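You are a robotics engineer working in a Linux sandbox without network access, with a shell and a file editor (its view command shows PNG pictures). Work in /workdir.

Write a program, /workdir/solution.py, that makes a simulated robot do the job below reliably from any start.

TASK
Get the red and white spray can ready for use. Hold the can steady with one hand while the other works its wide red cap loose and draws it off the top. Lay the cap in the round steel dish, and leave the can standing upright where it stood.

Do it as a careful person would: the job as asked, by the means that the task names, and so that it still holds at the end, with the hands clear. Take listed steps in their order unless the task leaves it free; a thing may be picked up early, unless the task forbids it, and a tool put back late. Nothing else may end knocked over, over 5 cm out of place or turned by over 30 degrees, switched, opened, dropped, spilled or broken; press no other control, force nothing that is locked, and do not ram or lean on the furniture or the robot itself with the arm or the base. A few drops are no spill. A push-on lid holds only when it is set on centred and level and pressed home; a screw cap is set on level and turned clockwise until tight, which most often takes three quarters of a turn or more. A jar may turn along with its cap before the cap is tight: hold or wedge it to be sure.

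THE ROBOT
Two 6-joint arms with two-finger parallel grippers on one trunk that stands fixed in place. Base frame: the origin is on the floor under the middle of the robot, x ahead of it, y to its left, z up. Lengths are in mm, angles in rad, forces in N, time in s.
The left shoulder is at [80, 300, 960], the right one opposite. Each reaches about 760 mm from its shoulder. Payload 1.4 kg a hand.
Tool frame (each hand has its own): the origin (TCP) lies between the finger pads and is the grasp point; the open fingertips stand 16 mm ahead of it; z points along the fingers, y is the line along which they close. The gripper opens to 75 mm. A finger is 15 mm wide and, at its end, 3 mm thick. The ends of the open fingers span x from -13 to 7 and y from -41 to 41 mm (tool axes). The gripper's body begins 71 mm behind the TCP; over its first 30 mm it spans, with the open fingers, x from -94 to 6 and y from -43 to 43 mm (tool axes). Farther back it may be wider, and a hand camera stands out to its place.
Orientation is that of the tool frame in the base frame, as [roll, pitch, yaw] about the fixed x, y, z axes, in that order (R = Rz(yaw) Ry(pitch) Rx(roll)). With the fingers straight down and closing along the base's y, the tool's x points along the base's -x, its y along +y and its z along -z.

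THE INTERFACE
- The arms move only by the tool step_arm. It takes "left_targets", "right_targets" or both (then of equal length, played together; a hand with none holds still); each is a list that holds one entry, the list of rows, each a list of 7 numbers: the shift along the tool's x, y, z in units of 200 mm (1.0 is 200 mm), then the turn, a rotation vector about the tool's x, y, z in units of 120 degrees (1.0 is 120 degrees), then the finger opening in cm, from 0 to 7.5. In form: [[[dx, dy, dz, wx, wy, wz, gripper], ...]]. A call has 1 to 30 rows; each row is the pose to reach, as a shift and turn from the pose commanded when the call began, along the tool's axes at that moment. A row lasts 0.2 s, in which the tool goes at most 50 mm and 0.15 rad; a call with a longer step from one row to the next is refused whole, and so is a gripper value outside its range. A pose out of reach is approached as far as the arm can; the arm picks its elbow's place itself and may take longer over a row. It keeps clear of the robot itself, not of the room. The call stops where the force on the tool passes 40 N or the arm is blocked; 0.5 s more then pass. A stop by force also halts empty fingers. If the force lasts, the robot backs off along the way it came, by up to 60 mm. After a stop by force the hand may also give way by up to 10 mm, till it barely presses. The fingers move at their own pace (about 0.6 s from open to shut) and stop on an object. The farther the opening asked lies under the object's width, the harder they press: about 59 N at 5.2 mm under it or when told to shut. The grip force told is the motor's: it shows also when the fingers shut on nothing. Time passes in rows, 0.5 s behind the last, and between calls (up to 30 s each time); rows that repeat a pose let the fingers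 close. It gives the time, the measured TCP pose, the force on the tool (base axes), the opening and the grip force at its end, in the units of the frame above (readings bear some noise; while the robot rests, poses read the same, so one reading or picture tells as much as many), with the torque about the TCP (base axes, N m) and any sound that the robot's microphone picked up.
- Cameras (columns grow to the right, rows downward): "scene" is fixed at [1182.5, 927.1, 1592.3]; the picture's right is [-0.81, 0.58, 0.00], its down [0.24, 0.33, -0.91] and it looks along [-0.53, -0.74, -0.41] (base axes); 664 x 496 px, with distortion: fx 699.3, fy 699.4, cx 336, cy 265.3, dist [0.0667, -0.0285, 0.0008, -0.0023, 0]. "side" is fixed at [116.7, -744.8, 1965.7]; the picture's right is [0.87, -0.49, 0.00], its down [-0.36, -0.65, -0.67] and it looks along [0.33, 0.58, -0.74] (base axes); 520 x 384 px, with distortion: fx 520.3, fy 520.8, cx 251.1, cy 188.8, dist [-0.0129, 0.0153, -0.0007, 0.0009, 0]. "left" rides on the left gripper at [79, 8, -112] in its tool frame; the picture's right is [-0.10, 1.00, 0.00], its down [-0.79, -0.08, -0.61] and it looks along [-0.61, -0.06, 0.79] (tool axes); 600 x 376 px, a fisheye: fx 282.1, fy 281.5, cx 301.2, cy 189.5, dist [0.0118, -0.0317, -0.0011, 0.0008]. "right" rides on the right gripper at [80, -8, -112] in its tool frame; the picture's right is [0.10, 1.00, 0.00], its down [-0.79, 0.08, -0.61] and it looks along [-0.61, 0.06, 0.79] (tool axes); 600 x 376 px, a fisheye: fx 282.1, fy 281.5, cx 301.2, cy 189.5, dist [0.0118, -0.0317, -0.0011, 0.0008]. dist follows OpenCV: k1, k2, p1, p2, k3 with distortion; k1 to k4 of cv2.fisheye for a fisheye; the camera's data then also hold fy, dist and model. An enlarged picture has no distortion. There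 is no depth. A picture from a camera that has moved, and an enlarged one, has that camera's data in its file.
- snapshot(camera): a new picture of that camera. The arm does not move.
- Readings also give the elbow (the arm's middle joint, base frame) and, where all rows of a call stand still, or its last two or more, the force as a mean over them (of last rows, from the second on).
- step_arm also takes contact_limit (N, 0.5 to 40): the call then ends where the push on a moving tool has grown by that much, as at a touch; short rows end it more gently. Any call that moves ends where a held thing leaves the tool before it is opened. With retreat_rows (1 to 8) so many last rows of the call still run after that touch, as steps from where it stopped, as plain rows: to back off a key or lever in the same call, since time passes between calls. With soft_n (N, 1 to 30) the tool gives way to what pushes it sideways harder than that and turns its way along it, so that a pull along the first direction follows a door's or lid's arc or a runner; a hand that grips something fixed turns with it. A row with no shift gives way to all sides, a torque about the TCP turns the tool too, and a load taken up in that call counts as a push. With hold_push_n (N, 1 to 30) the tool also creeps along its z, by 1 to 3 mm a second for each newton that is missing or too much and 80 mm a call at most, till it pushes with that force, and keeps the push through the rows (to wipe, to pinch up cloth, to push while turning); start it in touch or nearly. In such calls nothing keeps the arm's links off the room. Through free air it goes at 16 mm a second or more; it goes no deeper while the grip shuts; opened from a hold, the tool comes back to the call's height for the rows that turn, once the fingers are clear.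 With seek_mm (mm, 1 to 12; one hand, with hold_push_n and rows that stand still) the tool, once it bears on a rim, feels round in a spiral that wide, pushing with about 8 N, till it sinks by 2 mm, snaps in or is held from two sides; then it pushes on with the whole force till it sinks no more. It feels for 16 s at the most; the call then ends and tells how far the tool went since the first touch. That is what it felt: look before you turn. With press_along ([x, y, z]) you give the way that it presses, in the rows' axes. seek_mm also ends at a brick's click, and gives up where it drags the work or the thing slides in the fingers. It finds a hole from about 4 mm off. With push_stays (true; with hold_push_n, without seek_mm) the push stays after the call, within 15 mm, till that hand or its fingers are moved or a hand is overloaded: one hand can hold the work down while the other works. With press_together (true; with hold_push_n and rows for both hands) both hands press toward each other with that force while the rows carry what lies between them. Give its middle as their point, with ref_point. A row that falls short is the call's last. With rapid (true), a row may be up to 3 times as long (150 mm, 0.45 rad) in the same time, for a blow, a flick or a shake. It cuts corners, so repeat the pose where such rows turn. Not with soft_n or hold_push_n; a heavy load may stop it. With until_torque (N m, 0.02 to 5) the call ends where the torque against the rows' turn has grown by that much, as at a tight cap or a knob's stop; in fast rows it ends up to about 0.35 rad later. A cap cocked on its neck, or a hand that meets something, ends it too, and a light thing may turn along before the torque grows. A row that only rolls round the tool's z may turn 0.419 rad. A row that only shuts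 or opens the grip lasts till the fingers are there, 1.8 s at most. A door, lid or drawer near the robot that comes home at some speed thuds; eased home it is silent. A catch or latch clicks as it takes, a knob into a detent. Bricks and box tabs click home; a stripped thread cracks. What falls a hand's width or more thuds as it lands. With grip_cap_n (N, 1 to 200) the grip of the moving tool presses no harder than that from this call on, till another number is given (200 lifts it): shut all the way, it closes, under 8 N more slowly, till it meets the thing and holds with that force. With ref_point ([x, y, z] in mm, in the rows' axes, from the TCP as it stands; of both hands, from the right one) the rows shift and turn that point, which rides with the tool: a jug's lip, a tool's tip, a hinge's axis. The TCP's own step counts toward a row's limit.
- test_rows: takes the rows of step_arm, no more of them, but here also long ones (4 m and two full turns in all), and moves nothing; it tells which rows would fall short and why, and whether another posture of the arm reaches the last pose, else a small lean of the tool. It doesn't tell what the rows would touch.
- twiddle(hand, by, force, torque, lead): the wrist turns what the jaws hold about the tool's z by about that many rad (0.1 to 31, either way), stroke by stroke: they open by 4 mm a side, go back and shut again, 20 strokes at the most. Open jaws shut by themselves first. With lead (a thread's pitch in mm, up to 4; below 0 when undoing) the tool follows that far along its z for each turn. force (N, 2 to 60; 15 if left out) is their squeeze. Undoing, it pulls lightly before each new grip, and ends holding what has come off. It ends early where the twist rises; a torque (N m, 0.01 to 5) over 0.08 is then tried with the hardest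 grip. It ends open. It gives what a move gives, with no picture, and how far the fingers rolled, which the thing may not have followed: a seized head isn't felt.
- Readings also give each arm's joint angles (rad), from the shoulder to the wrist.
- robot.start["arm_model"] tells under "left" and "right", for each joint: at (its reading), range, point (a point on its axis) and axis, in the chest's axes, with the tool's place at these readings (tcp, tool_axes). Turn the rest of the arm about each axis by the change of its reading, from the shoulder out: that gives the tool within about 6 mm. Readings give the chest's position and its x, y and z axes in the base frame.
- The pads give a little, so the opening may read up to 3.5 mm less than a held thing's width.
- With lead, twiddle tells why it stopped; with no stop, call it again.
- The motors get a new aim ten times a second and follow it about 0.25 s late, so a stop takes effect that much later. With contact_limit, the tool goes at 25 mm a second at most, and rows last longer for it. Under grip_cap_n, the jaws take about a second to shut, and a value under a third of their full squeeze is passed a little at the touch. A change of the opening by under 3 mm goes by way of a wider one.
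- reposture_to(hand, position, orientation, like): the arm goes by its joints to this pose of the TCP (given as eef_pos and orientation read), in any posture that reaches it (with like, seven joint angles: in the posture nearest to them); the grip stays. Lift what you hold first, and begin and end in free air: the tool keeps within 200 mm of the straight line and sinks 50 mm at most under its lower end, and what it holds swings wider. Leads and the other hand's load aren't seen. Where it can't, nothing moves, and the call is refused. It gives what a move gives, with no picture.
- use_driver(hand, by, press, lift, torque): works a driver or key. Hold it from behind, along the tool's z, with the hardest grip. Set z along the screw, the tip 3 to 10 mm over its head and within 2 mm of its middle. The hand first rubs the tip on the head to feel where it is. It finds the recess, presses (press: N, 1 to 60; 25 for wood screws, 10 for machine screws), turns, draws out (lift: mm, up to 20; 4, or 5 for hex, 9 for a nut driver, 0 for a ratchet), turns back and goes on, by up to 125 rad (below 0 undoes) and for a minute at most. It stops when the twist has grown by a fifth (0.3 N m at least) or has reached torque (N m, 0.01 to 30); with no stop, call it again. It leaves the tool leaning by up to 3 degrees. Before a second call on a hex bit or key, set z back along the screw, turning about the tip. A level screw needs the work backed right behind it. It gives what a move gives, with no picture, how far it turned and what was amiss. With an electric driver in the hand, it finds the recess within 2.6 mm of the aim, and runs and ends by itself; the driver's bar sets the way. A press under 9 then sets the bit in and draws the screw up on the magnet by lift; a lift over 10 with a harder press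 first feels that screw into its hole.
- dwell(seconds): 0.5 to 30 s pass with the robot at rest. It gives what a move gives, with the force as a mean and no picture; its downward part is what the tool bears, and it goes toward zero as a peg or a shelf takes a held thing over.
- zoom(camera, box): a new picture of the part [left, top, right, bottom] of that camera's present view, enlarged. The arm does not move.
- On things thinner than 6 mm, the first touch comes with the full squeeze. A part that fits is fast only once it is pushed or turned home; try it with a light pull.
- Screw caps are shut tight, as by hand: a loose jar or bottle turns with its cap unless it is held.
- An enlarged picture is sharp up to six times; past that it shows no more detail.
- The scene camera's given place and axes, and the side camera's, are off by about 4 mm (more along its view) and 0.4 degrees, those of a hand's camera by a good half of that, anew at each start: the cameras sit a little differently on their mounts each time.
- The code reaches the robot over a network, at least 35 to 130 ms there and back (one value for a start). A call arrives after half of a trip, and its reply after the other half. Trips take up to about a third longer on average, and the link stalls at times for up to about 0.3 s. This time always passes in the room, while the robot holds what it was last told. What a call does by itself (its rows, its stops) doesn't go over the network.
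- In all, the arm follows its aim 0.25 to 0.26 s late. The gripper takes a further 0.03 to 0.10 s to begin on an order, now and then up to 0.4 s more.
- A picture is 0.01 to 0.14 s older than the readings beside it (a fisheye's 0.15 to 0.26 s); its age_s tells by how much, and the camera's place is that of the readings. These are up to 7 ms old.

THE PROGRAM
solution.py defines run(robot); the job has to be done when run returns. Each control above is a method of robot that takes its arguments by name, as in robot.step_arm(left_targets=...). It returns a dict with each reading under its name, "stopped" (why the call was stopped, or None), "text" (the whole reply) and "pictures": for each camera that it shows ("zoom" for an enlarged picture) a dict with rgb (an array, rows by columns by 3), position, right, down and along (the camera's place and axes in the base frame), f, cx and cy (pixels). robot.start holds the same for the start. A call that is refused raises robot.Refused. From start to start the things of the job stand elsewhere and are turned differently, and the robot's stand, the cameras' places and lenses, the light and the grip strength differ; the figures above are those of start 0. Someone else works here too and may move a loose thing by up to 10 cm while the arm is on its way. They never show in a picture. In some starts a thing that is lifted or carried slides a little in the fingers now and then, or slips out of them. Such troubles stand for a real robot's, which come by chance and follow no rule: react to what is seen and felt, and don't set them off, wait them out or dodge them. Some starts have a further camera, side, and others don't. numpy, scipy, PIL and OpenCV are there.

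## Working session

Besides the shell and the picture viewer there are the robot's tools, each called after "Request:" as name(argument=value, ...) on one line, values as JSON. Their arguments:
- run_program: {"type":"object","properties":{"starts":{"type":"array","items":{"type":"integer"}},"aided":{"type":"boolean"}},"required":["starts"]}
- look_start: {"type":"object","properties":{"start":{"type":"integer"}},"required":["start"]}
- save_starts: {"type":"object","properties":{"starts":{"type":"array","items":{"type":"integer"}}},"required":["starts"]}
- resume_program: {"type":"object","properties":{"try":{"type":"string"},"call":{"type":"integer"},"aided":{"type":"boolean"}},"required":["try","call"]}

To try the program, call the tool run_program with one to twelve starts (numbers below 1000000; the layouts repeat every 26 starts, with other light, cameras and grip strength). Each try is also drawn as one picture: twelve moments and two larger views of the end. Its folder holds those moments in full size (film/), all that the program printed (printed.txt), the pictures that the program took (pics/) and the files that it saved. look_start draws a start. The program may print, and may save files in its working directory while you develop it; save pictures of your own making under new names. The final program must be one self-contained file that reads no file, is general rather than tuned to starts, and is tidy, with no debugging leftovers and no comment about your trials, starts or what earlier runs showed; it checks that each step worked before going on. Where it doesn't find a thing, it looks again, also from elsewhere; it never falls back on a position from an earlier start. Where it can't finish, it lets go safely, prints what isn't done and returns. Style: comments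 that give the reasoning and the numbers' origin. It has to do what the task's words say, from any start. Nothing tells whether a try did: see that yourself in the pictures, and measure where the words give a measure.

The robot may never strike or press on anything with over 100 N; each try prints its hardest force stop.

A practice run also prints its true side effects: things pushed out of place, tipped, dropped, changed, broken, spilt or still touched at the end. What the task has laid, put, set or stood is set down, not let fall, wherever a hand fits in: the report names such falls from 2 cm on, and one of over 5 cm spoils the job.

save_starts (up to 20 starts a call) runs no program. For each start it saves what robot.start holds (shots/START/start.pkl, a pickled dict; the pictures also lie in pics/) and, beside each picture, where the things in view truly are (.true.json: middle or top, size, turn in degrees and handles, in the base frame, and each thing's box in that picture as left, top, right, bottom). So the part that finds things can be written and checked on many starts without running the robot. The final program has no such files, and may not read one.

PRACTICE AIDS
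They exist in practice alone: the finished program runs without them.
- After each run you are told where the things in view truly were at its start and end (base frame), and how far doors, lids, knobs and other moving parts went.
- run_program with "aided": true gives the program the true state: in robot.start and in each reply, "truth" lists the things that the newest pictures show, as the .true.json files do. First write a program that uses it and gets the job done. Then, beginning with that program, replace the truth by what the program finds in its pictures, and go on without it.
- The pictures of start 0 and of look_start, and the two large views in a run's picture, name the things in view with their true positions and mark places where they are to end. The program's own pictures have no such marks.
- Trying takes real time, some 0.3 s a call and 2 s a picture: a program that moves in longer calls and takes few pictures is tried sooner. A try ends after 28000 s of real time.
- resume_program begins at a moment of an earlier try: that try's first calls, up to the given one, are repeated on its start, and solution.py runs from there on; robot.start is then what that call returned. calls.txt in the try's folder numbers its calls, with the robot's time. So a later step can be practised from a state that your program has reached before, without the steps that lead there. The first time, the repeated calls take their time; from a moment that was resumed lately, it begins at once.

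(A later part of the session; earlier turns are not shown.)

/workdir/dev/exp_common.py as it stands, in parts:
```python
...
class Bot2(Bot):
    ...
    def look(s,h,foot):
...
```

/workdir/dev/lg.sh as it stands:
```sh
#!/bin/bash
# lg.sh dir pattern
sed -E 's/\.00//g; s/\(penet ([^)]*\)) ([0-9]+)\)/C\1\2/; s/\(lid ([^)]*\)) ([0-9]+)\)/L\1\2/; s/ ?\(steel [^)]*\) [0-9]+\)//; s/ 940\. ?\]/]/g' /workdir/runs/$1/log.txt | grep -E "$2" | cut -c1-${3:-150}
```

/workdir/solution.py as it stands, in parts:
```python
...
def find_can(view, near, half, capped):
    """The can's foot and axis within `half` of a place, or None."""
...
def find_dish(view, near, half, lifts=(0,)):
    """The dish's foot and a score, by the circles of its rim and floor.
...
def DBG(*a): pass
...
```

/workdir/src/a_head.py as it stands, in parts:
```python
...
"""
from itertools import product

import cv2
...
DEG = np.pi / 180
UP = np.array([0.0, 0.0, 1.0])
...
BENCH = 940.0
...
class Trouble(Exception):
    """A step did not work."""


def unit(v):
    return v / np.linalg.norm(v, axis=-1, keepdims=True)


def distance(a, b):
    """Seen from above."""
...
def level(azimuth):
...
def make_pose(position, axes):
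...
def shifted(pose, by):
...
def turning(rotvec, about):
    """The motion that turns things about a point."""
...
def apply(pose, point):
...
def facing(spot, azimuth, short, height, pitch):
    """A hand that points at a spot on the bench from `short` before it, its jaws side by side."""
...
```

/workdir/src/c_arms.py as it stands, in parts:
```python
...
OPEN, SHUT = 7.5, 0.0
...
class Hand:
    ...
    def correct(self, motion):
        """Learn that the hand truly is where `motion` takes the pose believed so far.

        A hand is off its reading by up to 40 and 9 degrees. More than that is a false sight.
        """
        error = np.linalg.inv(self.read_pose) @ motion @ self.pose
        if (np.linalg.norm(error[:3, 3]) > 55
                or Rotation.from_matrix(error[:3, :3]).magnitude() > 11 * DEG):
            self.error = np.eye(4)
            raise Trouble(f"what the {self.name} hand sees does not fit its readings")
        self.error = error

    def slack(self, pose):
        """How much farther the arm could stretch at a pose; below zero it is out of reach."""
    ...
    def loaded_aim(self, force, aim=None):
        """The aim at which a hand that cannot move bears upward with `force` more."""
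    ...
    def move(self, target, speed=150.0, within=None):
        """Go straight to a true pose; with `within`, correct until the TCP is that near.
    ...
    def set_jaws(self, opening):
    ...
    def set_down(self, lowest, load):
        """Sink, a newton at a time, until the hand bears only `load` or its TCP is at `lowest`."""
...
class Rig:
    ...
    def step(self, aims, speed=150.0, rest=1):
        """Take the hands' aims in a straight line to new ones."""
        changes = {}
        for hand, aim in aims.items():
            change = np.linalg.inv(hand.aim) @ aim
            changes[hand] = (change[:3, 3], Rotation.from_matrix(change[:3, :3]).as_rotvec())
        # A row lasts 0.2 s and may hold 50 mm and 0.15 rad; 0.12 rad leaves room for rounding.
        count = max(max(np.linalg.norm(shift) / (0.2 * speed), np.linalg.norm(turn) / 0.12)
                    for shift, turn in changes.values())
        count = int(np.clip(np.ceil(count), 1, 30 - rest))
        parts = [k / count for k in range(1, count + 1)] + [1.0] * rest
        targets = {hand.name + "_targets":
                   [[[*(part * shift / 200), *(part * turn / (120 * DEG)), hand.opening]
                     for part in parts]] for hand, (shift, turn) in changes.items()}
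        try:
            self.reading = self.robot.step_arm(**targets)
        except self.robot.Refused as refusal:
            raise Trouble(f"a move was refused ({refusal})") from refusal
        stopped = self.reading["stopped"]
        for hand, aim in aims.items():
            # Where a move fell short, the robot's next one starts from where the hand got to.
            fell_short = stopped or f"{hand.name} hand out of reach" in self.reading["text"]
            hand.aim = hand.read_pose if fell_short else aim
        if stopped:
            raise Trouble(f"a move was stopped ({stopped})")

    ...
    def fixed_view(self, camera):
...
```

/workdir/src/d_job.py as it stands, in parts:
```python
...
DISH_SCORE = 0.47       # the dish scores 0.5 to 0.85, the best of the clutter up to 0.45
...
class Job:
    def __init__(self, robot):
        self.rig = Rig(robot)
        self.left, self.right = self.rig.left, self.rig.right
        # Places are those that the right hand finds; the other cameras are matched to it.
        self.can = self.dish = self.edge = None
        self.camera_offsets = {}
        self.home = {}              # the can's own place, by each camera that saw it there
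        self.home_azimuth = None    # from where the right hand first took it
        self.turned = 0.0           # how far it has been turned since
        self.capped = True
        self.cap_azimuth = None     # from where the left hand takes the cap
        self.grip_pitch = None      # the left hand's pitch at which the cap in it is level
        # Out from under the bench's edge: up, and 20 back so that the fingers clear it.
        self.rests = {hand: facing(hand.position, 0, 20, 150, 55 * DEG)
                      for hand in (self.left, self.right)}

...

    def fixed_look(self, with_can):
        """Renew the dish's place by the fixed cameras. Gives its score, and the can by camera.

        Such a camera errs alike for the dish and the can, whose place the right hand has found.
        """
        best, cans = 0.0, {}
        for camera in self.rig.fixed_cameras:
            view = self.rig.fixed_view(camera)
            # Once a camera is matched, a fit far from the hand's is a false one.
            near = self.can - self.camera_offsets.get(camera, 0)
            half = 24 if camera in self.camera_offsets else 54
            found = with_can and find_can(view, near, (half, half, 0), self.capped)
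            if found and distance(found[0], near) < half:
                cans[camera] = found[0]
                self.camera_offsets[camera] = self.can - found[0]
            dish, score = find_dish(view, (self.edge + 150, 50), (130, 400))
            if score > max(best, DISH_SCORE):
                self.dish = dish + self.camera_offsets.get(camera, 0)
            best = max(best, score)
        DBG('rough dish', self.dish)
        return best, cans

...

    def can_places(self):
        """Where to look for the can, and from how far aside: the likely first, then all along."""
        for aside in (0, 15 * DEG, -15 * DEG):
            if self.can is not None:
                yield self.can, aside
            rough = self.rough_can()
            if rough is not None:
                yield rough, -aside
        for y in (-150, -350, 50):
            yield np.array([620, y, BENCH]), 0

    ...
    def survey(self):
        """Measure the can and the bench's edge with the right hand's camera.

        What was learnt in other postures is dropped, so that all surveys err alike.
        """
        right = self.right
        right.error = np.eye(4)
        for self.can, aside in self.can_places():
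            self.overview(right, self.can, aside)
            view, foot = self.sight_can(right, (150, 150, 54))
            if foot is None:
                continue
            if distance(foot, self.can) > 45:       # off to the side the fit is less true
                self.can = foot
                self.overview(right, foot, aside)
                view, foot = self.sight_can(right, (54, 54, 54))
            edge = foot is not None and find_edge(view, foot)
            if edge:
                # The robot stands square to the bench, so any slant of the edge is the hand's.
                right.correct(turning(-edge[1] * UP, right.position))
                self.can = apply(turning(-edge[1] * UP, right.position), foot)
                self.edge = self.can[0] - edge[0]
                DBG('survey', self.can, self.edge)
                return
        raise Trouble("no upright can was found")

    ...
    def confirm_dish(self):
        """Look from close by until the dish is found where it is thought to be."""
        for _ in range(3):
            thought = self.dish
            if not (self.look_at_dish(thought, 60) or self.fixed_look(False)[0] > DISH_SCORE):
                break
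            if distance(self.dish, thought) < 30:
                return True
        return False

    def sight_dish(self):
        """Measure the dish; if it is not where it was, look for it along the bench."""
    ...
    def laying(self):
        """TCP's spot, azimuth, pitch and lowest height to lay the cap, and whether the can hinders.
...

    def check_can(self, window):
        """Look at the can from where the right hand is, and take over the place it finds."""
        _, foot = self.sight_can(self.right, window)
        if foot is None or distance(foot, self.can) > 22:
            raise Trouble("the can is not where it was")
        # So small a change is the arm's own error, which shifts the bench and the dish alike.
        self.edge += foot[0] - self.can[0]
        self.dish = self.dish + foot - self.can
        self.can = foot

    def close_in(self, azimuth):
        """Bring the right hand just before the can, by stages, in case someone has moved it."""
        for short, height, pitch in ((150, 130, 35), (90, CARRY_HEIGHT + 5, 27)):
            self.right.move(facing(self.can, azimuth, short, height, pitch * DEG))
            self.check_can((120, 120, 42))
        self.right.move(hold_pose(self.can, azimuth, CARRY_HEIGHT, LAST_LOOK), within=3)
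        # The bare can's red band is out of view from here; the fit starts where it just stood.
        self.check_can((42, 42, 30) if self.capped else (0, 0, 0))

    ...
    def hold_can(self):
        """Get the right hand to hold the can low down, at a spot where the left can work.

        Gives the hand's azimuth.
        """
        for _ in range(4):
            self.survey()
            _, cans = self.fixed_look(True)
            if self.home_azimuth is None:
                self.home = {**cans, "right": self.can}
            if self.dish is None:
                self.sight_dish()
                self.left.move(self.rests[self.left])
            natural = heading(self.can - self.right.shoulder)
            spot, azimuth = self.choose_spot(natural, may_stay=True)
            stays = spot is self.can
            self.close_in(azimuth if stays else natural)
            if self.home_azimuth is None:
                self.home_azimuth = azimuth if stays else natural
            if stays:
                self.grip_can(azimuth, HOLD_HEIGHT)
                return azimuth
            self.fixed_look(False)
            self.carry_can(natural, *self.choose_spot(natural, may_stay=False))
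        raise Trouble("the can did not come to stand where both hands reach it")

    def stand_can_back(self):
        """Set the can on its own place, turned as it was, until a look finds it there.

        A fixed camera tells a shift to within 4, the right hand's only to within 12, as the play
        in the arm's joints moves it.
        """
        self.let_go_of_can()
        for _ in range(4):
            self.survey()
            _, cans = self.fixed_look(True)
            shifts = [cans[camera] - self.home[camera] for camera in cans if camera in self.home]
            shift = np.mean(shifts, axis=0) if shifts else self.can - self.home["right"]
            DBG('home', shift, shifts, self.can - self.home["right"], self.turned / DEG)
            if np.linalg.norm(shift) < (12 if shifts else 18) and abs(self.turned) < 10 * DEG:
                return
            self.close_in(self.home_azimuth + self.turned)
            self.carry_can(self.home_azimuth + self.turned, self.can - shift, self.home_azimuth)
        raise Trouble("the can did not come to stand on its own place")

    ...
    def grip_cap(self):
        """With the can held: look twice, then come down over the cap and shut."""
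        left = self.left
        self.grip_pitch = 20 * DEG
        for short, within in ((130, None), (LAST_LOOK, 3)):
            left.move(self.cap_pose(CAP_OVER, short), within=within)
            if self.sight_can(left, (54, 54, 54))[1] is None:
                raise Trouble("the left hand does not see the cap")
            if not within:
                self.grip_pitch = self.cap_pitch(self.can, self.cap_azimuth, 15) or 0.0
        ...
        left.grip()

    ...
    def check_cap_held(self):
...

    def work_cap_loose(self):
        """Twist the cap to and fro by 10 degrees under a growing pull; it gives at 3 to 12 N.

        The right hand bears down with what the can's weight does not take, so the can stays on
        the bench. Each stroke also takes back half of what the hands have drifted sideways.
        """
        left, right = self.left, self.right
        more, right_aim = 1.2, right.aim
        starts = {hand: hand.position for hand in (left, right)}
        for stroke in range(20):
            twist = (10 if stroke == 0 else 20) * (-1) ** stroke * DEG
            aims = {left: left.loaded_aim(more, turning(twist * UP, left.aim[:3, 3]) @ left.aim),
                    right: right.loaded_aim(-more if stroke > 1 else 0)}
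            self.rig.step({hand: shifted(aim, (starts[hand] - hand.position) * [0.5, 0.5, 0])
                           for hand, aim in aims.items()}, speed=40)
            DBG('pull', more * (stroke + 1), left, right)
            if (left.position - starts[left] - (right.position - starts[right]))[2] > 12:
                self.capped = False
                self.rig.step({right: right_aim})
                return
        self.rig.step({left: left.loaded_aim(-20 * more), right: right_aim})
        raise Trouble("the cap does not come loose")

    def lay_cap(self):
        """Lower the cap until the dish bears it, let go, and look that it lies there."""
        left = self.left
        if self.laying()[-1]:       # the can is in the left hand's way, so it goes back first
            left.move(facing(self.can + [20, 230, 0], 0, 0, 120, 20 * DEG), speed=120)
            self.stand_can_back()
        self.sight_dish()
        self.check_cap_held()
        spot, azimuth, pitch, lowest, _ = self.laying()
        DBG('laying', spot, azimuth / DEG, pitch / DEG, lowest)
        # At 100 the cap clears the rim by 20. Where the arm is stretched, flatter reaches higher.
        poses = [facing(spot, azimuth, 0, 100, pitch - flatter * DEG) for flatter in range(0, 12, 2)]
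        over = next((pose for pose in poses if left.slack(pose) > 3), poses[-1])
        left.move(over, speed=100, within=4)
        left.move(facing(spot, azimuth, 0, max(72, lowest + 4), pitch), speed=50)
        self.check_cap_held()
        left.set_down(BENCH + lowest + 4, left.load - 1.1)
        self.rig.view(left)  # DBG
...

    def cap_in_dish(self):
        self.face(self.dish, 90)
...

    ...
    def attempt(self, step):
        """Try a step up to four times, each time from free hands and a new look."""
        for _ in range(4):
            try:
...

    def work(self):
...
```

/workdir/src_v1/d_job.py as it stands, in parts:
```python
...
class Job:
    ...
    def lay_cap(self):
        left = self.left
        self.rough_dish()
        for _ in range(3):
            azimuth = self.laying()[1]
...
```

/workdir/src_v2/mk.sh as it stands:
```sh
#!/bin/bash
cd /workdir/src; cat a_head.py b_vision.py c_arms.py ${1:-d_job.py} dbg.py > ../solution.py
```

```bash
cd /workdir; rm -rf src_v3; cp -r src src_v3; cd src; python3 - <<'E'
def sub(f,a,b):
    s=open(f).read(); assert s.count(a)==1,(f,a,s.count(a)); open(f,'w').write(s.replace(a,b))
sub('a_head.py','from itertools import product\n','from contextlib import suppress\nfrom itertools import product\n')
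sub('a_head.py','''    """A step did not work."""
''','''    """A step did not work."""


class Blocked(Trouble):
    """A hand stayed so far behind its aim that the robot gave the move up."""
''')
sub('c_arms.py','''            raise Trouble(f"a move was stopped ({stopped})")''','''            raise (Blocked if "blocked" in stopped else Trouble)(f"a move was {stopped}")''')
sub('c_arms.py','''        A hand is off its reading by up to 40 and 9 degrees. More than that is a false sight.
        """
        error = np.linalg.inv(self.read_pose) @ motion @ self.pose
        if (np.linalg.norm(error[:3, 3]) > 55''','''        A hand is off its reading by up to 40 and 9 degrees, and the first look, from which all
        places count, by up to 25. More than that is a false sight.
        """
        error = np.linalg.inv(self.read_pose) @ motion @ self.pose
        if (np.linalg.norm(error[:3, 3]) > 65''')
f='d_job.py'
sub(f,"        # Places are those that the right hand finds; the other cameras are matched to it.\n","        # Places count from the right hand's first look; all later ones are matched to it.\n")
s=open(f).read()
a=s.index('    def fixed_look(self, with_can):'); b=s.index('    def can_places(self):')
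s=s[:a]+'''    def match_cameras(self):
        """The can by each fixed camera that sees it where the right hand has just found it.

        Such a camera errs alike for all things, so the difference is kept as its offset.
        """
        cans = {}
        for camera in self.rig.fixed_cameras:
            # Once a camera is matched, a fit far from the hand's is a false one.
            near = self.can - self.camera_offsets.get(camera, 0)
            half = 24 if camera in self.camera_offsets else 54
            found = find_can(self.rig.fixed_view(camera), near, (half, half, 0), self.capped)
            if found and distance(found[0], near) < half:
                cans[camera] = found[0]
                self.camera_offsets[camera] = self.can - found[0]
        return cans

    def rough_dish(self):
        """Renew the dish's place, to within 30, by the fixed cameras. False if none shows it."""
        best = DISH_SCORE
        for camera in self.rig.fixed_cameras:
            dish, score = find_dish(self.rig.fixed_view(camera), (self.edge + 150, 50), (130, 400))
            if score > best:
                best, self.dish = score, dish + self.camera_offsets.get(camera, 0)
        DBG('rough dish', self.dish)
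        return best > DISH_SCORE

    def sight_can(self, hand, window):
        """Look at the can and learn from it how the hand truly stands. Gives the view and foot.

        The can stands upright on the bench, which tells the hand's lean and height.
        """
        view = self.rig.view(hand)
        found = find_can(view, self.can, window, self.capped)
        if not found:
            return view, None
        foot, axis = found
        motion = turning(np.cross(axis, UP), hand.position)
        motion = shifted(motion, (self.can - apply(motion, foot)) * UP)
        hand.correct(motion)
        view.pose, foot = motion @ view.pose, apply(motion, foot)
        DBG('sight', hand, foot, hand.error[:3, 3], Rotation.from_matrix(hand.error[:3, :3]).as_rotvec() / DEG)
        return view, foot

    def check_can(self, hand, window, limit):
        """Look at the can. A difference from its known place up to `limit` is the arm's error."""
        _, foot = self.sight_can(hand, window)
        if foot is None or distance(foot, self.can) > limit:
            raise Trouble(f"the {hand.name} hand does not see the can where it was")
        hand.correct(make_pose(self.can - foot, np.eye(3)))

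'''+s[b:]
a=s.index('    def check_can(self, window):'); b=s.index('    def close_in(self, azimuth):')
s=s[:a]+s[b:]
open(f,'w').write(s)
sub(f,'''        """Measure the can and the bench's edge with the right hand's camera.

        What was learnt in other postures is dropped, so that all surveys err alike.
        """
''','''        """Measure the can against the bench's edge with the right hand's camera."""
''')
sub(f,"        right.error = np.eye(4)\n","        right.error = np.eye(4)     # it changes with the posture\n")
sub(f,'''                # The robot stands square to the bench, so any slant of the edge is the hand's.
                right.correct(turning(-edge[1] * UP, right.position))
                self.can = apply(turning(-edge[1] * UP, right.position), foot)
                self.edge = self.can[0] - edge[0]
''','''                # The bench is fixed and square to the robot, so any slant or shift of its edge
                # is the hand's. The play in the joints makes up to 25 of it.
                motion = turning(-edge[1] * UP, right.position)
                seen = apply(motion, foot)[0] - edge[0]
                self.edge = seen if self.edge is None else self.edge
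                motion = shifted(motion, [self.edge - seen, 0, 0])
                right.correct(motion)
                self.can = apply(motion, foot)
''')
sub(f,"self.fixed_look(False)[0] > DISH_SCORE):","self.rough_dish()):")
sub(f,"self.check_can((120, 120, 42))","self.check_can(self.right, (120, 120, 42), 22)")
sub(f,"self.check_can((42, 42, 30) if self.capped else (0, 0, 0))","self.check_can(self.right, (42, 42, 30) if self.capped else (0, 0, 0), 22)")
sub(f,'''            _, cans = self.fixed_look(True)
            if self.home_azimuth is None:
                self.home = {**cans, "right": self.can}
            if self.dish is None:
''','''            cans = self.match_cameras()
            if self.home_azimuth is None:
                self.home = {**cans, "right": self.can}
            if not self.rough_dish() and self.dish is None:
''')
sub(f,"            self.fixed_look(False)\n","            self.rough_dish()\n")
sub(f,'''        A fixed camera tells a shift to within 4, the right hand's only to within 12, as the play
        in the arm's joints moves it.
''','''        A fixed camera tells a shift to within 6, the right hand's only to within 16.
''')
sub(f,'''            _, cans = self.fixed_look(True)
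            shifts''','''            cans = self.match_cameras()
            shifts''')
sub(f,'''            if np.linalg.norm(shift) < (12 if shifts else 18) and abs(self.turned) < 10 * DEG:
                return
            self.close_in(self.home_azimuth + self.turned)
''','''            if np.linalg.norm(shift) < (12 if shifts else 16) and abs(self.turned) < 10 * DEG:
                return
            self.close_in(self.home_azimuth + self.turned)
''')
sub(f,'''            if self.sight_can(left, (54, 54, 54))[1] is None:
                raise Trouble("the left hand does not see the cap")
''','''            self.check_can(left, (54, 54, 54), 60)
''')
s=open(f).read()
a=s.index('    def work_cap_loose(self):'); b=s.index('    def cap_in_dish(self):')
s=s[:a]+'''    def work_cap_loose(self):
        """Twist the cap to and fro by 10 degrees under a growing pull; it gives at 1 to 10 N.

        The right hand bears down with what the can's weight does not take, so the can stays on
        the bench. Each stroke also takes back half of what the hands have drifted sideways.
        """
        left, right = self.left, self.right
        starts = {hand: hand.position for hand in (left, right)}
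        idle = {hand: hand.aim for hand in (left, right)}
        aims, more = dict(idle), 1.2
        for stroke in range(16):
            twist = (10 if stroke == 0 else 20) * (-1) ** stroke * DEG
            aims[left] = left.loaded_aim(more, turning(twist * UP, aims[left][:3, 3]) @ aims[left])
            aims[right] = right.loaded_aim(-more if stroke > 1 else 0, aims[right])
            for hand in aims:
                aims[hand] = shifted(aims[hand], (starts[hand] - hand.position) * [0.5, 0.5, 0])
            # The robot may take the pull for a blocked arm and drop it; the next stroke renews it.
            with suppress(Blocked):
                self.rig.step(aims, speed=40)
            DBG('pull', more * (stroke + 1), left, right)
            if (left.position - starts[left] - (right.position - starts[right]))[2] > 12:
                self.capped = False
                self.rig.step({right: idle[right]})
                return
        self.rig.step(idle)
        raise Trouble("the cap does not come loose")

    def go_over_dish(self):
        """Bring the cap over the dish; a second time if the dish has been moved meanwhile."""
        for _ in range(2):
            self.sight_dish()
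            self.check_cap_held()
            dish, (spot, azimuth, pitch, _, _) = self.dish, self.laying()
            DBG('laying', spot, azimuth / DEG, pitch / DEG)
            # At 100 the cap clears the rim by 20. A stretched arm reaches higher when flatter.
            poses = [facing(spot, azimuth, 0, 100, pitch - k * DEG) for k in range(0, 12, 2)]
            over = next((pose for pose in poses if self.left.slack(pose) > 3), poses[-1])
            self.left.move(over, speed=100, within=4)
            self.rough_dish()
            moved, self.dish = distance(self.dish, dish), dish
            DBG('dishmoved', moved)
            if moved < 30:
                break
        return over

    def lay_cap(self):
        """Lower the cap until the dish bears it, let go, and look that it lies there."""
        left = self.left
        if self.laying()[-1]:       # the can is in the left hand's way, so it goes back first
            left.move(facing(self.can + [20, 230, 0], 0, 0, 120, 20 * DEG), speed=120)
            self.stand_can_back()
        over = self.go_over_dish()
        spot, azimuth, pitch, lowest, _ = self.laying()
        left.move(facing(spot, azimuth, 0, max(72, lowest + 4), pitch), speed=50)
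        self.check_cap_held()
        left.set_down(BENCH + lowest + 4, left.load - 1.1)
        left.set_jaws(OPEN)
        left.move(shifted(over, 10 * UP - 8 * level(azimuth)), speed=60)
        if not self.cap_in_dish():
            raise Trouble("the cap is not in the dish")

'''+s[b:]
open(f,'w').write(s)
sub(f,'''up to four times, each time from free hands and a new look."""
        for _ in range(4):''','''up to five times, each time from free hands and a new look."""
        for _ in range(5):''')
E
grep -n fixed_look d_job.py; ./mk.sh; python3 -m pyflakes ../solution.py 2>/dev/null | head; python3 -c "import ast;ast.parse(open('/workdir/solution.py').read())"
```

```text
(no output)
```

Request:
run_program(starts=[113,42,109,104,120,121,124,129,139,144], aided=true)

```text
start 113: the program ran to its end; ended at 158 s after 138 calls; force stops 0; side effects: none; picture: runs/031_start113/film.png
truly, at the start (base frame, mm): penetrating oil can middle [620.0, -186.0, 1021.0], turned 123.0 degrees; parts dish top [687.0, 134.0, 954.0], turned -117.0 degrees; lid middle [620.0, -186.0, 1093.0], turned 123.0 degrees; steel parts dish middle [687.0, 134.0, 961.0], turned -117.0 degrees
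truly, at the end (base frame, mm): penetrating oil can middle [625.0, -188.0, 1021.0], turned 127.0 degrees; parts dish top [687.0, 134.0, 954.0], turned -117.0 degrees; lid middle [693.0, 132.0, 977.0], turned 178.0 degrees; steel parts dish middle [687.0, 134.0, 961.0], turned -117.0 degrees
truly, parts that move: shaft handwheel turns from 0 (shut) to 360 (open) degrees: -0 at the start, -0 to -0 on the way, -0 at the end; hex cover bolt turns from 0 (shut) to 180 (open) degrees: 0 at the start, 0 to 0 on the way, 0 at the end

start 42: the program ran to its end; ended at 157 s after 136 calls; force stops 0; side effects: none; picture: runs/031_start42/film.png
truly, at the start (base frame, mm): penetrating oil can middle [624.0, -28.0, 1021.0], turned 90.0 degrees; parts dish top [631.0, 122.0, 954.0], turned -106.0 degrees; steel parts dish middle [631.0, 122.0, 961.0], turned -106.0 degrees; lid middle [624.0, -28.0, 1093.0], turned 90.0 degrees
truly, at the end (base frame, mm): penetrating oil can middle [627.0, -24.0, 1021.0], turned 92.0 degrees; parts dish top [631.0, 122.0, 954.0], turned -106.0 degrees; lid middle [624.0, 122.0, 977.0], turned 119.0 degrees; steel parts dish middle [631.0, 122.0, 961.0], turned -106.0 degrees; orange flat screwdriver middle [830.0, -202.0, 953.0], turned -86.0 degrees
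truly, parts that move: shaft handwheel turns from 0 (shut) to 360 (open) degrees: -0 at the start, -0 to -0 on the way, -0 at the end; hex cover bolt turns from 0 (shut) to 180 (open) degrees: 0 at the start, 0 to 0 on the way, 0 at the end

start 109: the program ran to its end; ended at 137 s after 120 calls; force stops 0; side effects: none; picture: runs/031_start109/film.png
truly, at the start (base frame, mm): penetrating oil can middle [565.0, -143.0, 1021.0], turned 155.0 degrees; parts dish top [627.0, 146.0, 954.0], turned 103.0 degrees; steel parts dish middle [627.0, 146.0, 961.0], turned 103.0 degrees; lid middle [565.0, -143.0, 1093.0], turned 155.0 degrees
truly, at the end (base frame, mm): penetrating oil can middle [570.0, -142.0, 1021.0], turned 153.0 degrees; parts dish top [627.0, 146.0, 954.0], turned 103.0 degrees; lid middle [627.0, 144.0, 977.0], turned -154.0 degrees; steel parts dish middle [627.0, 146.0, 961.0], turned 103.0 degrees
truly, parts that move: shaft handwheel turns from 0 (shut) to 360 (open) degrees: -0 at the start, -0 to -0 on the way, -0 at the end; hex cover bolt turns from 0 (shut) to 180 (open) degrees: 0 at the start, 0 to 0 on the way, 0 at the end; slotted cover screw turns from 0 (shut) to 360 (open) degrees: 0 at the start, 0 to 0 on the way, 0 at the end; gearbox cover slides from -1 (shut) to 1 (open) mm: 0 at the start, 0 to 0 on the way, 0 at the end; socket cap screw turns from 0 (shut) to 360 (open) degrees: 0 at the start, 0 to 0 on the way, 0 at the end

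start 104: the program ran to its end; ended at 162 s after 136 calls; force stops 0; side effects: none; picture: runs/031_start104/film.png
truly, at the start (base frame, mm): penetrating oil can middle [635.0, -134.0, 1021.0], turned 167.0 degrees; parts dish top [675.0, 209.0, 954.0], turned 128.0 degrees; steel parts dish middle [675.0, 209.0, 961.0], turned 128.0 degrees; lid middle [635.0, -134.0, 1093.0], turned 167.0 degrees
truly, at the end (base frame, mm): penetrating oil can middle [639.0, -128.0, 1021.0], turned 165.0 degrees; parts dish top [675.0, 209.0, 954.0], turned 128.0 degrees; lid middle [683.0, 212.0, 977.0], turned -137.0 degrees; steel parts dish middle [675.0, 209.0, 961.0], turned 128.0 degrees
truly, parts that move: shaft handwheel turns from 0 (shut) to 360 (open) degrees: -0 at the start, -0 to -0 on the way, -0 at the end; hex cover bolt turns from 0 (shut) to 180 (open) degrees: 0 at the start, 0 to 0 on the way, 0 at the end

start 120: the program ran to its end; ended at 143 s after 126 calls; force stops 0; side effects: none; picture: runs/031_start120/film.png
truly, at the start (base frame, mm): penetrating oil can middle [624.0, -28.0, 1021.0], turned 90.0 degrees; parts dish top [631.0, 122.0, 954.0], turned -106.0 degrees; steel parts dish middle [631.0, 122.0, 961.0], turned -106.0 degrees; lid middle [624.0, -28.0, 1093.0], turned 90.0 degrees
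truly, at the end (base frame, mm): penetrating oil can middle [628.0, -25.0, 1021.0], turned 89.0 degrees; parts dish top [631.0, 122.0, 954.0], turned -106.0 degrees; lid middle [629.0, 118.0, 977.0], turned 126.0 degrees; steel parts dish middle [631.0, 122.0, 961.0], turned -106.0 degrees; orange flat screwdriver middle [830.0, -202.0, 953.0], turned -86.0 degrees
truly, parts that move: shaft handwheel turns from 0 (shut) to 360 (open) degrees: -0 at the start, -0 to -0 on the way, -0 at the end; hex cover bolt turns from 0 (shut) to 180 (open) degrees: 0 at the start, 0 to 0 on the way, 0 at the end

start 121: the program ran to its end; ended at 80 s after 67 calls; force stops 0; side effects: none; picture: runs/031_start121/film.png
truly, at the start (base frame, mm): penetrating oil can middle [536.0, -84.0, 1021.0], turned 23.0 degrees; parts dish top [620.0, 85.0, 954.0], turned -28.0 degrees; lid middle [536.0, -84.0, 1093.0], turned 23.0 degrees; steel parts dish middle [620.0, 85.0, 961.0], turned -28.0 degrees
truly, at the end (base frame, mm): penetrating oil can middle [537.0, -85.0, 1021.0], turned 23.0 degrees; parts dish top [620.0, 85.0, 954.0], turned -28.0 degrees; lid middle [624.0, 86.0, 977.0], turned 52.0 degrees; steel parts dish middle [620.0, 85.0, 961.0], turned -28.0 degrees
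truly, parts that move: shaft handwheel turns from 0 (shut) to 360 (open) degrees: -0 at the start, -0 to -0 on the way, -0 at the end

start 124: the program ran to its end; ended at 210 s after 173 calls; force stops 0; side effects: none; picture: runs/031_start124/film.png
truly, at the start (base frame, mm): penetrating oil can middle [649.0, -210.0, 1021.0], turned -148.0 degrees; parts dish top [744.0, -34.0, 954.0], turned -85.0 degrees; lid middle [649.0, -210.0, 1093.0], turned -148.0 degrees; steel parts dish middle [744.0, -34.0, 961.0], turned -85.0 degrees
truly, at the end (base frame, mm): penetrating oil can middle [651.0, -210.0, 1021.0], turned -159.0 degrees; parts dish top [744.0, -34.0, 954.0], turned -85.0 degrees; lid middle [719.0, -21.0, 977.0], turned -102.0 degrees; steel parts dish middle [744.0, -34.0, 961.0], turned -85.0 degrees
truly, parts that move: hex cover bolt turns from 0 (shut) to 180 (open) degrees: 0 at the start, 0 to 0 on the way, 0 at the end; shaft handwheel turns from 0 (shut) to 360 (open) degrees: -0 at the start, -0 to -0 on the way, -0 at the end; gearbox cover slides from -1 (shut) to 1 (open) mm: 0 at the start, 0 to 0 on the way, 0 at the end; slotted cover screw turns from 0 (shut) to 360 (open) degrees: 0 at the start, 0 to 0 on the way, 0 at the end; socket cap screw turns from 0 (shut) to 360 (open) degrees: 0 at the start, 0 to 0 on the way, 0 at the end

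start 129: the program ran to its end; ended at 81 s after 69 calls; force stops 0; side effects: none; picture: runs/031_start129/film.png
truly, at the start (base frame, mm): penetrating oil can middle [627.0, -90.0, 1021.0], turned -137.0 degrees; parts dish top [688.0, 126.0, 954.0], turned 110.0 degrees; steel parts dish middle [688.0, 126.0, 961.0], turned 110.0 degrees; lid middle [627.0, -90.0, 1093.0], turned -137.0 degrees
truly, at the end (base frame, mm): penetrating oil can middle [623.0, -89.0, 1021.0], turned -136.0 degrees; parts dish top [688.0, 126.0, 954.0], turned 110.0 degrees; lid middle [685.0, 125.0, 977.0], turned -105.0 degrees; steel parts dish middle [688.0, 126.0, 961.0], turned 110.0 degrees
truly, parts that move: shaft handwheel turns from 0 (shut) to 360 (open) degrees: -0 at the start, -0 to -0 on the way, -0 at the end; hex cover bolt turns from 0 (shut) to 180 (open) degrees: 0 at the start, 0 to 0 on the way, 0 at the end

start 139: the program ran to its end; ended at 166 s after 146 calls; force stops 0; side effects: none; picture: runs/031_start139/film.png
truly, at the start (base frame, mm): penetrating oil can middle [620.0, -186.0, 1021.0], turned 123.0 degrees; parts dish top [687.0, 134.0, 954.0], turned -117.0 degrees; lid middle [620.0, -186.0, 1093.0], turned 123.0 degrees; steel parts dish middle [687.0, 134.0, 961.0], turned -117.0 degrees
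truly, at the end (base frame, mm): penetrating oil can middle [630.0, -182.0, 1021.0], turned 121.0 degrees; parts dish top [687.0, 134.0, 954.0], turned -117.0 degrees; lid middle [683.0, 131.0, 977.0], turned 174.0 degrees; steel parts dish middle [687.0, 134.0, 961.0], turned -117.0 degrees
truly, parts that move: shaft handwheel turns from 0 (shut) to 360 (open) degrees: -0 at the start, -0 to -0 on the way, -0 at the end; hex cover bolt turns from 0 (shut) to 180 (open) degrees: 0 at the start, 0 to 0 on the way, 0 at the end

start 144: the program ran to its end; ended at 187 s after 152 calls; force stops 0; side effects: none; picture: runs/031_start144/film.png
truly, at the start (base frame, mm): penetrating oil can middle [597.0, -222.0, 1021.0], turned -125.0 degrees; parts dish top [595.0, -56.0, 954.0], turned 64.0 degrees; lid middle [597.0, -222.0, 1093.0], turned -125.0 degrees; steel parts dish middle [595.0, -56.0, 961.0], turned 64.0 degrees
truly, at the end (base frame, mm): penetrating oil can middle [604.0, -209.0, 1021.0], turned 176.0 degrees; parts dish top [601.0, -48.0, 954.0], turned 63.0 degrees; lid middle [602.0, -45.0, 977.0], turned -152.0 degrees; steel parts dish middle [601.0, -48.0, 961.0], turned 63.0 degrees; orange flat screwdriver middle [780.0, -252.0, 953.0], turned -86.0 degrees
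truly, parts that move: hex cover bolt turns from 0 (shut) to 180 (open) degrees: 0 at the start, 0 to 0 on the way, 0 at the end; shaft handwheel turns from 0 (shut) to 360 (open) degrees: -0 at the start, -0 to -0 on the way, -0 at the end; gearbox cover slides from -1 (shut) to 1 (open) mm: 0 at the start, 0 to 0 on the way, 0 at the end; slotted cover screw turns from 0 (shut) to 360 (open) degrees: 0 at the start, 0 to 0 on the way, 0 at the end; socket cap screw turns from 0 (shut) to 360 (open) degrees: 0 at the start, 0 to 0 on the way, 0 at the end; filler pipe turns from 0 (shut) to 180 (open) degrees: 0 at the start, 0 to 0 on the way, 0 at the end
The can slipped in the fingers.
```

```bash
cd /workdir; dev/lg.sh 031_start144 '^(plan|survey|home|leg|load|down|jaws|!!|TROUBLE|laying|dishmoved|move t[0-9]+ r|snap [0-9]+ right)' 170 | head -150
```

```text
move t4 r [372.2 -258.3 1119.5] [8. 52.5 0.1] w75.0 F[-2 -1 -4] lead[4 1 3] -> [377.3 -257.1 1120. ] [7.7 52. -0. ]
snap 2 right (C(597 -222 1021)0 L(597 -222 1093)0)
survey [603.93 -220.97] 483.93
plan (266.37 [545.93 -156.97] 0.52)
move t9 r [458.5 -241.8 1077.2] [8.5 34. 0.6] w75.0 F[0 -1 2] lead[1 0 -5] -> [455.5 -242.5 1070. ] [8.3 35. 0. ]
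snap 7 right (C(597 -222 1021)0 L(597 -222 1093)0)
move t11 r [514.1 -233.7 1045.9] [8.1 27.1 -0.2] w75.0 F[0 -1 2] lead[1 0 -6] -> [514.9 -233.9 1045. ] [8.3 27. -0. ]
snap 8 right (C(597 -222 1021)0 L(597 -222 1093)0)
move t13 r [574.8 -225. 1040.6] [8.4 9.9 -0.1] w75.0 F[1 0 2] lead[1 0 -6] -> [574.2 -225.3 1040. ] [8.3 10. 0. ]
snap 9 right (C(597 -222 1021)0 L(597 -222 1093)0)
plan (566.37 [545.93 -156.97] 0.52)
move t16 r [579.6 -224.3 1039.4] [8.2 9.8 -0.2] w75.0 F[0 0 2] lead[0 0 -5] -> [579.2 -224.6 1040. ] [8.3 10. 0. ]
move t19 r [606.8 -221.1 1040.2] [8.2 9.8 -0. ] w75.0 F[-3 -1 -1] lead[3 -1 -3] -> [606.9 -220.5 1040. ] [8.3 10. 0. ]
jaws t21 r [607.4 -221.5 1040.5] [8. 10.1 0. ] w64.8 F[-5 1 0] lead[2 0 -3]
load t22 r [607.8 -220.6 1042.2] [8.1 10.7 0.1] w64.8 F[-4 -1 -5] lead[8 0 32] 4.78
move t24 r [608.3 -220.9 1047. ] [7.9 12.1 -0. ] w64.8 F[0 0 -5] lead[7 0 48] -> [606.9 -220.5 1062. ] [8.3 10. 0. ]
leg 6.81
move t25 r [609.1 -220.1 1086.3] [8.4 6.7 0.1] w64.0 F[-2 -1 0] lead[4 0 23] -> [606.9 -220.5 1062. ] [8.3 10. 0. ]
leg 3.41
move t27 r [598.4 -209.6 1086.2] [12.7 5.7 -0.3] w64.0 F[5 0 2] lead[-3 5 -1] -> [592.3 -204.3 1062. ] [13.7 10. -0. ]
leg 0.25
jaws t28 r [598.3 -208.9 1085.8] [12.8 5.7 -0.1] w75.0 F[4 0 0] lead[-3 4 -1]
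move t30 r [544.2 -218.3 1083.2] [13.1 6.1 -0.2] w75.0 F[4 1 0] lead[-3 1 2] -> [544.7 -221.2 1085.8] [12.8 5.7 -0.1]
move t32 r [370.6 -243. 1121.9] [11.7 51.4 0.9] w75.0 F[-1 -2 -2] lead[-1 0 0] -> [372.9 -243.8 1120. ] [10.2 52. 0. ]
snap 12 right (C(568 -217 1021)0 L(568 -217 1093)0)
survey [573.93 -216.75] 483.93
plan (533.08 [537.93 -128.75] 0.52)
move t37 r [423.8 -239.2 1068.6] [9.2 35.7 0.6] w75.0 F[4 0 4] lead[2 -1 1] -> [425.9 -240.7 1070. ] [9.2 35. 0. ]
snap 17 right (C(568 -217 1021)0 L(568 -217 1093)0)
move t39 r [484.9 -231. 1049.8] [9. 26.7 -0.1] w75.0 F[-1 -1 2] lead[2 -1 -4] -> [485.1 -231.1 1045. ] [9.2 27. 0. ]
snap 18 right (C(568 -217 1021)0 L(568 -217 1093)0)
move t41 r [545.4 -220.8 1041.9] [9.3 9.6 -0.2] w75.0 F[3 1 3] lead[1 -2 -6] -> [544.3 -221.5 1040. ] [9.2 10. 0. ]
snap 19 right (C(568 -217 1021)0 L(568 -217 1093)0)
plan (533.08 [537.93 -128.75] 0.52)
move t44 r [549. -221.2 1039.2] [9.3 10.3 -0.4] w75.0 F[-2 0 1] lead[1 -1 -5] -> [549.2 -220.7 1040. ] [9.2 10. 0. ]
move t46 r [577.3 -216.6 1039.6] [9.1 9.7 0.1] w75.0 F[-3 0 0] lead[3 0 2] -> [576.9 -216.3 1040. ] [9.2 10. 0. ]
jaws t48 r [577.4 -217. 1039.7] [9. 9.7 0.3] w64.8 F[-4 0 0] lead[3 0 2]
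load t50 r [577.8 -216.2 1041.4] [9.1 10.3 0.3] w64.8 F[-3 -1 -4] lead[9 0 36] 4.78
move t51 r [579.1 -216.1 1054.4] [9.2 10.9 0.1] w64.8 F[0 0 -6] lead[7 0 44] -> [576.9 -216.3 1062. ] [9.2 10. 0. ]
leg 5.81
move t52 r [577.2 -216.3 1062.6] [9.1 10.2 0.1] w64.8 F[1 0 -5] lead[6 0 44] -> [576.9 -216.3 1062. ] [9.2 10. 0. ]
leg 5.72
move t53 r [571.2 -197. 1069.4] [14.1 9.3 0.3] w64.8 F[4 1 -3] lead[3 3 36] -> [567.8 -194. 1062. ] [14.4 10. 0. ]
leg 4.68
move t55 r [558.2 -170.4 1060.8] [19.5 10.1 0.2] w64.5 F[5 1 -2] lead[3 2 37] -> [558.8 -171.7 1062. ] [19.6 10. -0. ]
leg 4.96
move t56 r [549.3 -151. 1064.3] [25.1 9.5 0.5] w64.5 F[4 0 -1] lead[4 3 35] -> [549.6 -149.5 1062. ] [24.8 10. 0. ]
leg 4.66
move t58 r [542.9 -135.5 1062.3] [28.1 10.1 -0.7] w64.5 F[4 0 -3] lead[1 12 35] -> [540.5 -127.3 1062. ] [30. 10. 0.]
leg 4.66
move t59 r [537.5 -128.6 1046.7] [30.1 9.9 0.1] w64.5 F[0 -2 -1] lead[4 13 28] -> [540.5 -127.3 1040. ] [30. 10. 0.]
leg 3.76
move t60 r [540.2 -125.6 1042. ] [30.3 9.6 0.1] w64.5 F[-2 -2 0] lead[4 11 26] -> [540.5 -127.3 1040. ] [30. 10. 0.]
leg 3.45
down t61 r [540. -125.4 1041.9] [30.3 9.3 -0. ] w64.5 F[-1 -3 1] lead[3 11 19] 2.46
down t62 r [540. -125.4 1041.6] [30.4 9.4 0. ] w64.5 F[-3 -2 1] lead[2 10 13] 1.50
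down t63 r [540. -125.4 1041.5] [30.2 9.2 0.1] w64.5 F[-2 -4 3] lead[1 10 6] 0.52
down t64 r [540.2 -125.2 1041.2] [30.3 8.9 -0. ] w64.5 F[-2 -2 3] lead[0 9 -1] -0.45
jaws t66 r [540. -121.4 1043.3] [30.8 8.3 -0.2] w75.0 F[-2 -2 2] lead[0 5 -3]
move t68 r [495.7 -143.2 1041.5] [31.3 7.5 -0.1] w75.0 F[3 2 0] lead[-3 -1 -1] -> [492.8 -149.5 1043.3] [30.8 8.3 -0.2]
move t70 r [328.4 -205.5 1117.7] [21.2 52.2 1.4] w75.0 F[-3 -2 -6] lead[-1 1 1] -> [330.8 -202.9 1120. ] [19.7 52. -0. ]
snap 22 right (C(516 -131 1021)0 L(516 -131 1093)0)
survey [521.93 -136.62] 483.93
plan (10 [521.93 -136.62] 0.70)
move t75 r [404.7 -231.3 1073.5] [39.3 35.2 -0.6] w75.0 F[0 1 2] lead[2 -1 -2] -> [407. -233. 1070.] [40. 35. 0.]
snap 27 right (C(516 -131 1021)0 L(516 -131 1093)0)
move t77 r [454.3 -197.5 1046.9] [39.7 26.8 -0.3] w75.0 F[0 0 2] lead[0 3 -4] -> [453. -194.5 1045. ] [40. 27. 0.]
snap 28 right (C(516 -131 1021)0 L(516 -131 1093)0)
move t78 r [499.5 -154.7 1040.1] [40.3 9.8 -0.1] w75.0 F[0 -1 2] lead[0 1 -4] -> [498.9 -155.9 1040. ] [40. 10. 0.]
snap 29 right (C(516 -131 1021)0 L(516 -131 1093)0)
move t80 r [502.6 -152.4 1039.2] [40.2 10.4 0.2] w75.0 F[-2 0 1] lead[0 1 -4] -> [502.8 -152.7 1040. ] [40. 10. 0.]
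move t82 r [525.4 -133.8 1041.7] [39.9 9.7 -0.2] w75.0 F[-3 0 1] lead[3 1 0] -> [524.2 -134.7 1040. ] [40. 10. 0.]
move t86 r [524.1 -134.7 971.7] [40.2 9.8 0. ] w75.0 F[1 -1 1] lead[-1 0 -4] -> [524.2 -134.7 973. ] [40. 10. 0.]
jaws t87 r [524.2 -134.3 971.6] [40. 9.9 0. ] w64.8 F[1 -1 1] lead[-1 0 -4]
jaws t101 l [519.7 -136.3 1097.5] [-40.3 15.1 -0.1] w64.8 F[4 -2 0] lead[0 3 8]
!! None (heard: pop)
laying [607.97 -54.41] -32.90 28
dishmoved 47.86
laying [606.46 -55.93] -33.08 28
dishmoved 49.93
down t131 l [606.3 -57.1 1003.6] [-33.3 29. -0.2] w64.8 F[-3 2 0] lead[0 -1 -8] -1.95
down t132 l [605.2 -56.7 995.4] [-33.3 29.9 -0.3] w64.8 F[-2 1 1] lead[0 -1 -8] -2.01
down t133 l [604.5 -56.3 989.1] [-33.5 30.6 -0.4] w64.8 F[-3 3 0] lead[0 -1 -10] -2.28
down t134 l [604.7 -56.8 988.7] [-33.3 30.5 -0.3] w64.8 F[-3 1 2] lead[-1 0 -18] -3.23
jaws t136 l [604.6 -56.4 987. ] [-33.4 30.6 -0.4] w75.0 F[-1 0 2] lead[-1 0 -17]
jaws t145 r [524.5 -133.7 973.2] [40.1 9.4 -0.4] w75.0 F[-1 0 1] lead[-1 -1 -5]
move t147 r [482.4 -168.4 964.9] [40.1 10.5 0.6] w75.0 F[3 1 -2] lead[-1 -2 3] -> [482.4 -169.1 973.2] [40.1 9.4 -0.4]
move t150 r [312.7 -211.8 1121.2] [19.8 51.6 -0.3] w75.0 F[-2 -2 -4] lead[1 0 2] -> [314.5 -209.9 1120. ] [19.5 52. 0. ]
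snap 40 right (C(512 -130 1021)0 L(602 -45 977)0)
survey [517.93 -139.91] 483.93
home [-86. 81.05 0. ] () [-86. 81.05 0. ] 21.74
move t153 r [388.3 -214.7 1074.1] [29.2 35.3 -0.1] w75.0 F[0 2 2] lead[1 0 -2] -> [388. -214.9 1070. ] [30. 35. 0.]
snap 43 right (C(512 -130 1021)0 L(602 -45 977)0)
move t155 r [439.7 -186.1 1047.1] [30.1 26.7 -0.3] w75.0 F[-1 0 -1] lead[1 1 -4] -> [440. -184.9 1045. ] [30. 27. 0.]
snap 44 right (C(512 -130 1021)0 L(602 -45 977)0)
move t156 r [493.3 -154. 1040.1] [30.2 9.7 0. ] w75.0 F[1 -1 1] lead[0 0 -4] -> [491.9 -154.9 1040. ] [30. 10. 0.]
snap 45 right (C(512 -130 1021)0 L(602 -45 977)0)
move t160 r [496.5 -152.1 1040.5] [30.2 9.7 -0. ] w75.0 F[-2 -1 -2] lead[2 1 3] -> [496.3 -152.4 1040. ] [30. 10. 0.]
move t161 r [520.1 -139.6 1041.7] [30.3 9.7 -0.1] w75.0 F[-3 -1 -1] lead[3 2 1] -> [520.5 -138.4 1040. ] [30. 10. 0.]
jaws t163 r [520.5 -139.7 1042.1] [29.8 9.9 0.1] w64.8 F[-4 -2 0] lead[2 2 0]
load t164 r [521.2 -139.4 1043.9] [29.8 10.7 0.4] w64.8 F[0 -1 0] lead[7 4 32] 4.74
move t166 r [522.1 -138.2 1053.8] [30.1 10.8 0.3] w64.8 F[0 0 -6] lead[6 4 40] -> [520.5 -138.4 1062. ] [30. 10. 0.]
leg 5.95
move t167 r [521.1 -138.4 1063.2] [30.1 10. 0. ] w64.8 F[0 -1 -6] lead[5 4 39] -> [520.5 -138.4 1062. ] [30. 10. 0.]
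leg 5.75
move t168 r [533.4 -150.2 1069.7] [26.3 9.3 -0.7] w64.8 F[-3 1 -1] lead[9 -1 31] -> [537.8 -154.8 1062. ] [25.7 10. -0. ]
leg 4.46
move t170 r [554.1 -171.2 1060.4] [21.5 10.4 -0.4] w64.8 F[-8 -1 -4] lead[10 -1 33] -> [555.1 -171.2 1062. ] [21.3 10. -0. ]
leg 4.60
move t171 r [572.6 -187.4 1061.8] [16.8 10. -0.4] w64.8 F[-5 0 -4] lead[10 -1 33] -> [572.4 -187.7 1062. ] [17. 10. -0.]
leg 4.49
move t172 r [590.2 -205. 1063.3] [12. 9.7 -0.4] w64.8 F[-5 -1 -5] lead[9 0 32] -> [589.7 -204.1 1062. ] [12.6 10. 0. ]
leg 4.17
move t174 r [606.9 -218.8 1063.4] [8.7 9.6 -0.1] w64.8 F[-6 0 -4] lead[9 -2 30] -> [606.9 -220.5 1062. ] [8.3 10. 0. ]
leg 3.87
move t175 r [608.1 -220.3 1045. ] [8.1 10.1 -0.2] w64.8 F[0 1 0] lead[8 -2 25] -> [606.9 -220.5 1040. ] [8.3 10. 0. ]
leg 3.25
move t176 r [607.6 -220.5 1042.7] [8.2 9.6 -0.2] w64.8 F[1 1 -1] lead[7 -2 23] -> [606.9 -220.5 1040. ] [8.3 10. 0. ]
leg 2.89
down t177 r [607.6 -220.5 1042.4] [8.2 9.2 -0.2] w64.8 F[-2 0 0] lead[6 -2 15] 1.91
down t178 r [607.5 -220.6 1042.2] [8.2 8.6 -0.1] w64.8 F[-3 0 1] lead[5 -2 8] 0.92
down t179 r [607.5 -220.6 1042.1] [8.2 8.6 -0.1] w64.8 F[-1 0 3] lead[4 -2 0] -0.06
jaws t182 r [607.2 -219.4 1042.3] [8.4 8.6 -0.1] w75.0 F[0 0 -1] lead[4 -4 0]
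move t184 r [557.9 -228.3 1038.3] [8.2 8.2 0. ] w75.0 F[3 1 0] lead[-1 -3 4] -> [552.8 -227.4 1042.3] [8.4 8.6 -0.1]
move t186 r [384.3 -253.7 1123.3] [8.1 51.1 -0.1] w75.0 F[-3 0 -4] lead[1 -1 0] -> [386.2 -252.6 1120. ] [8.3 52. -0. ]
snap 46 right (C(604 -209 1021)0 L(602 -45 977)0)
survey [605.93 -215.96] 483.93
home [2. 5.01 0. ] () [2. 5.01 0. ] 0
```

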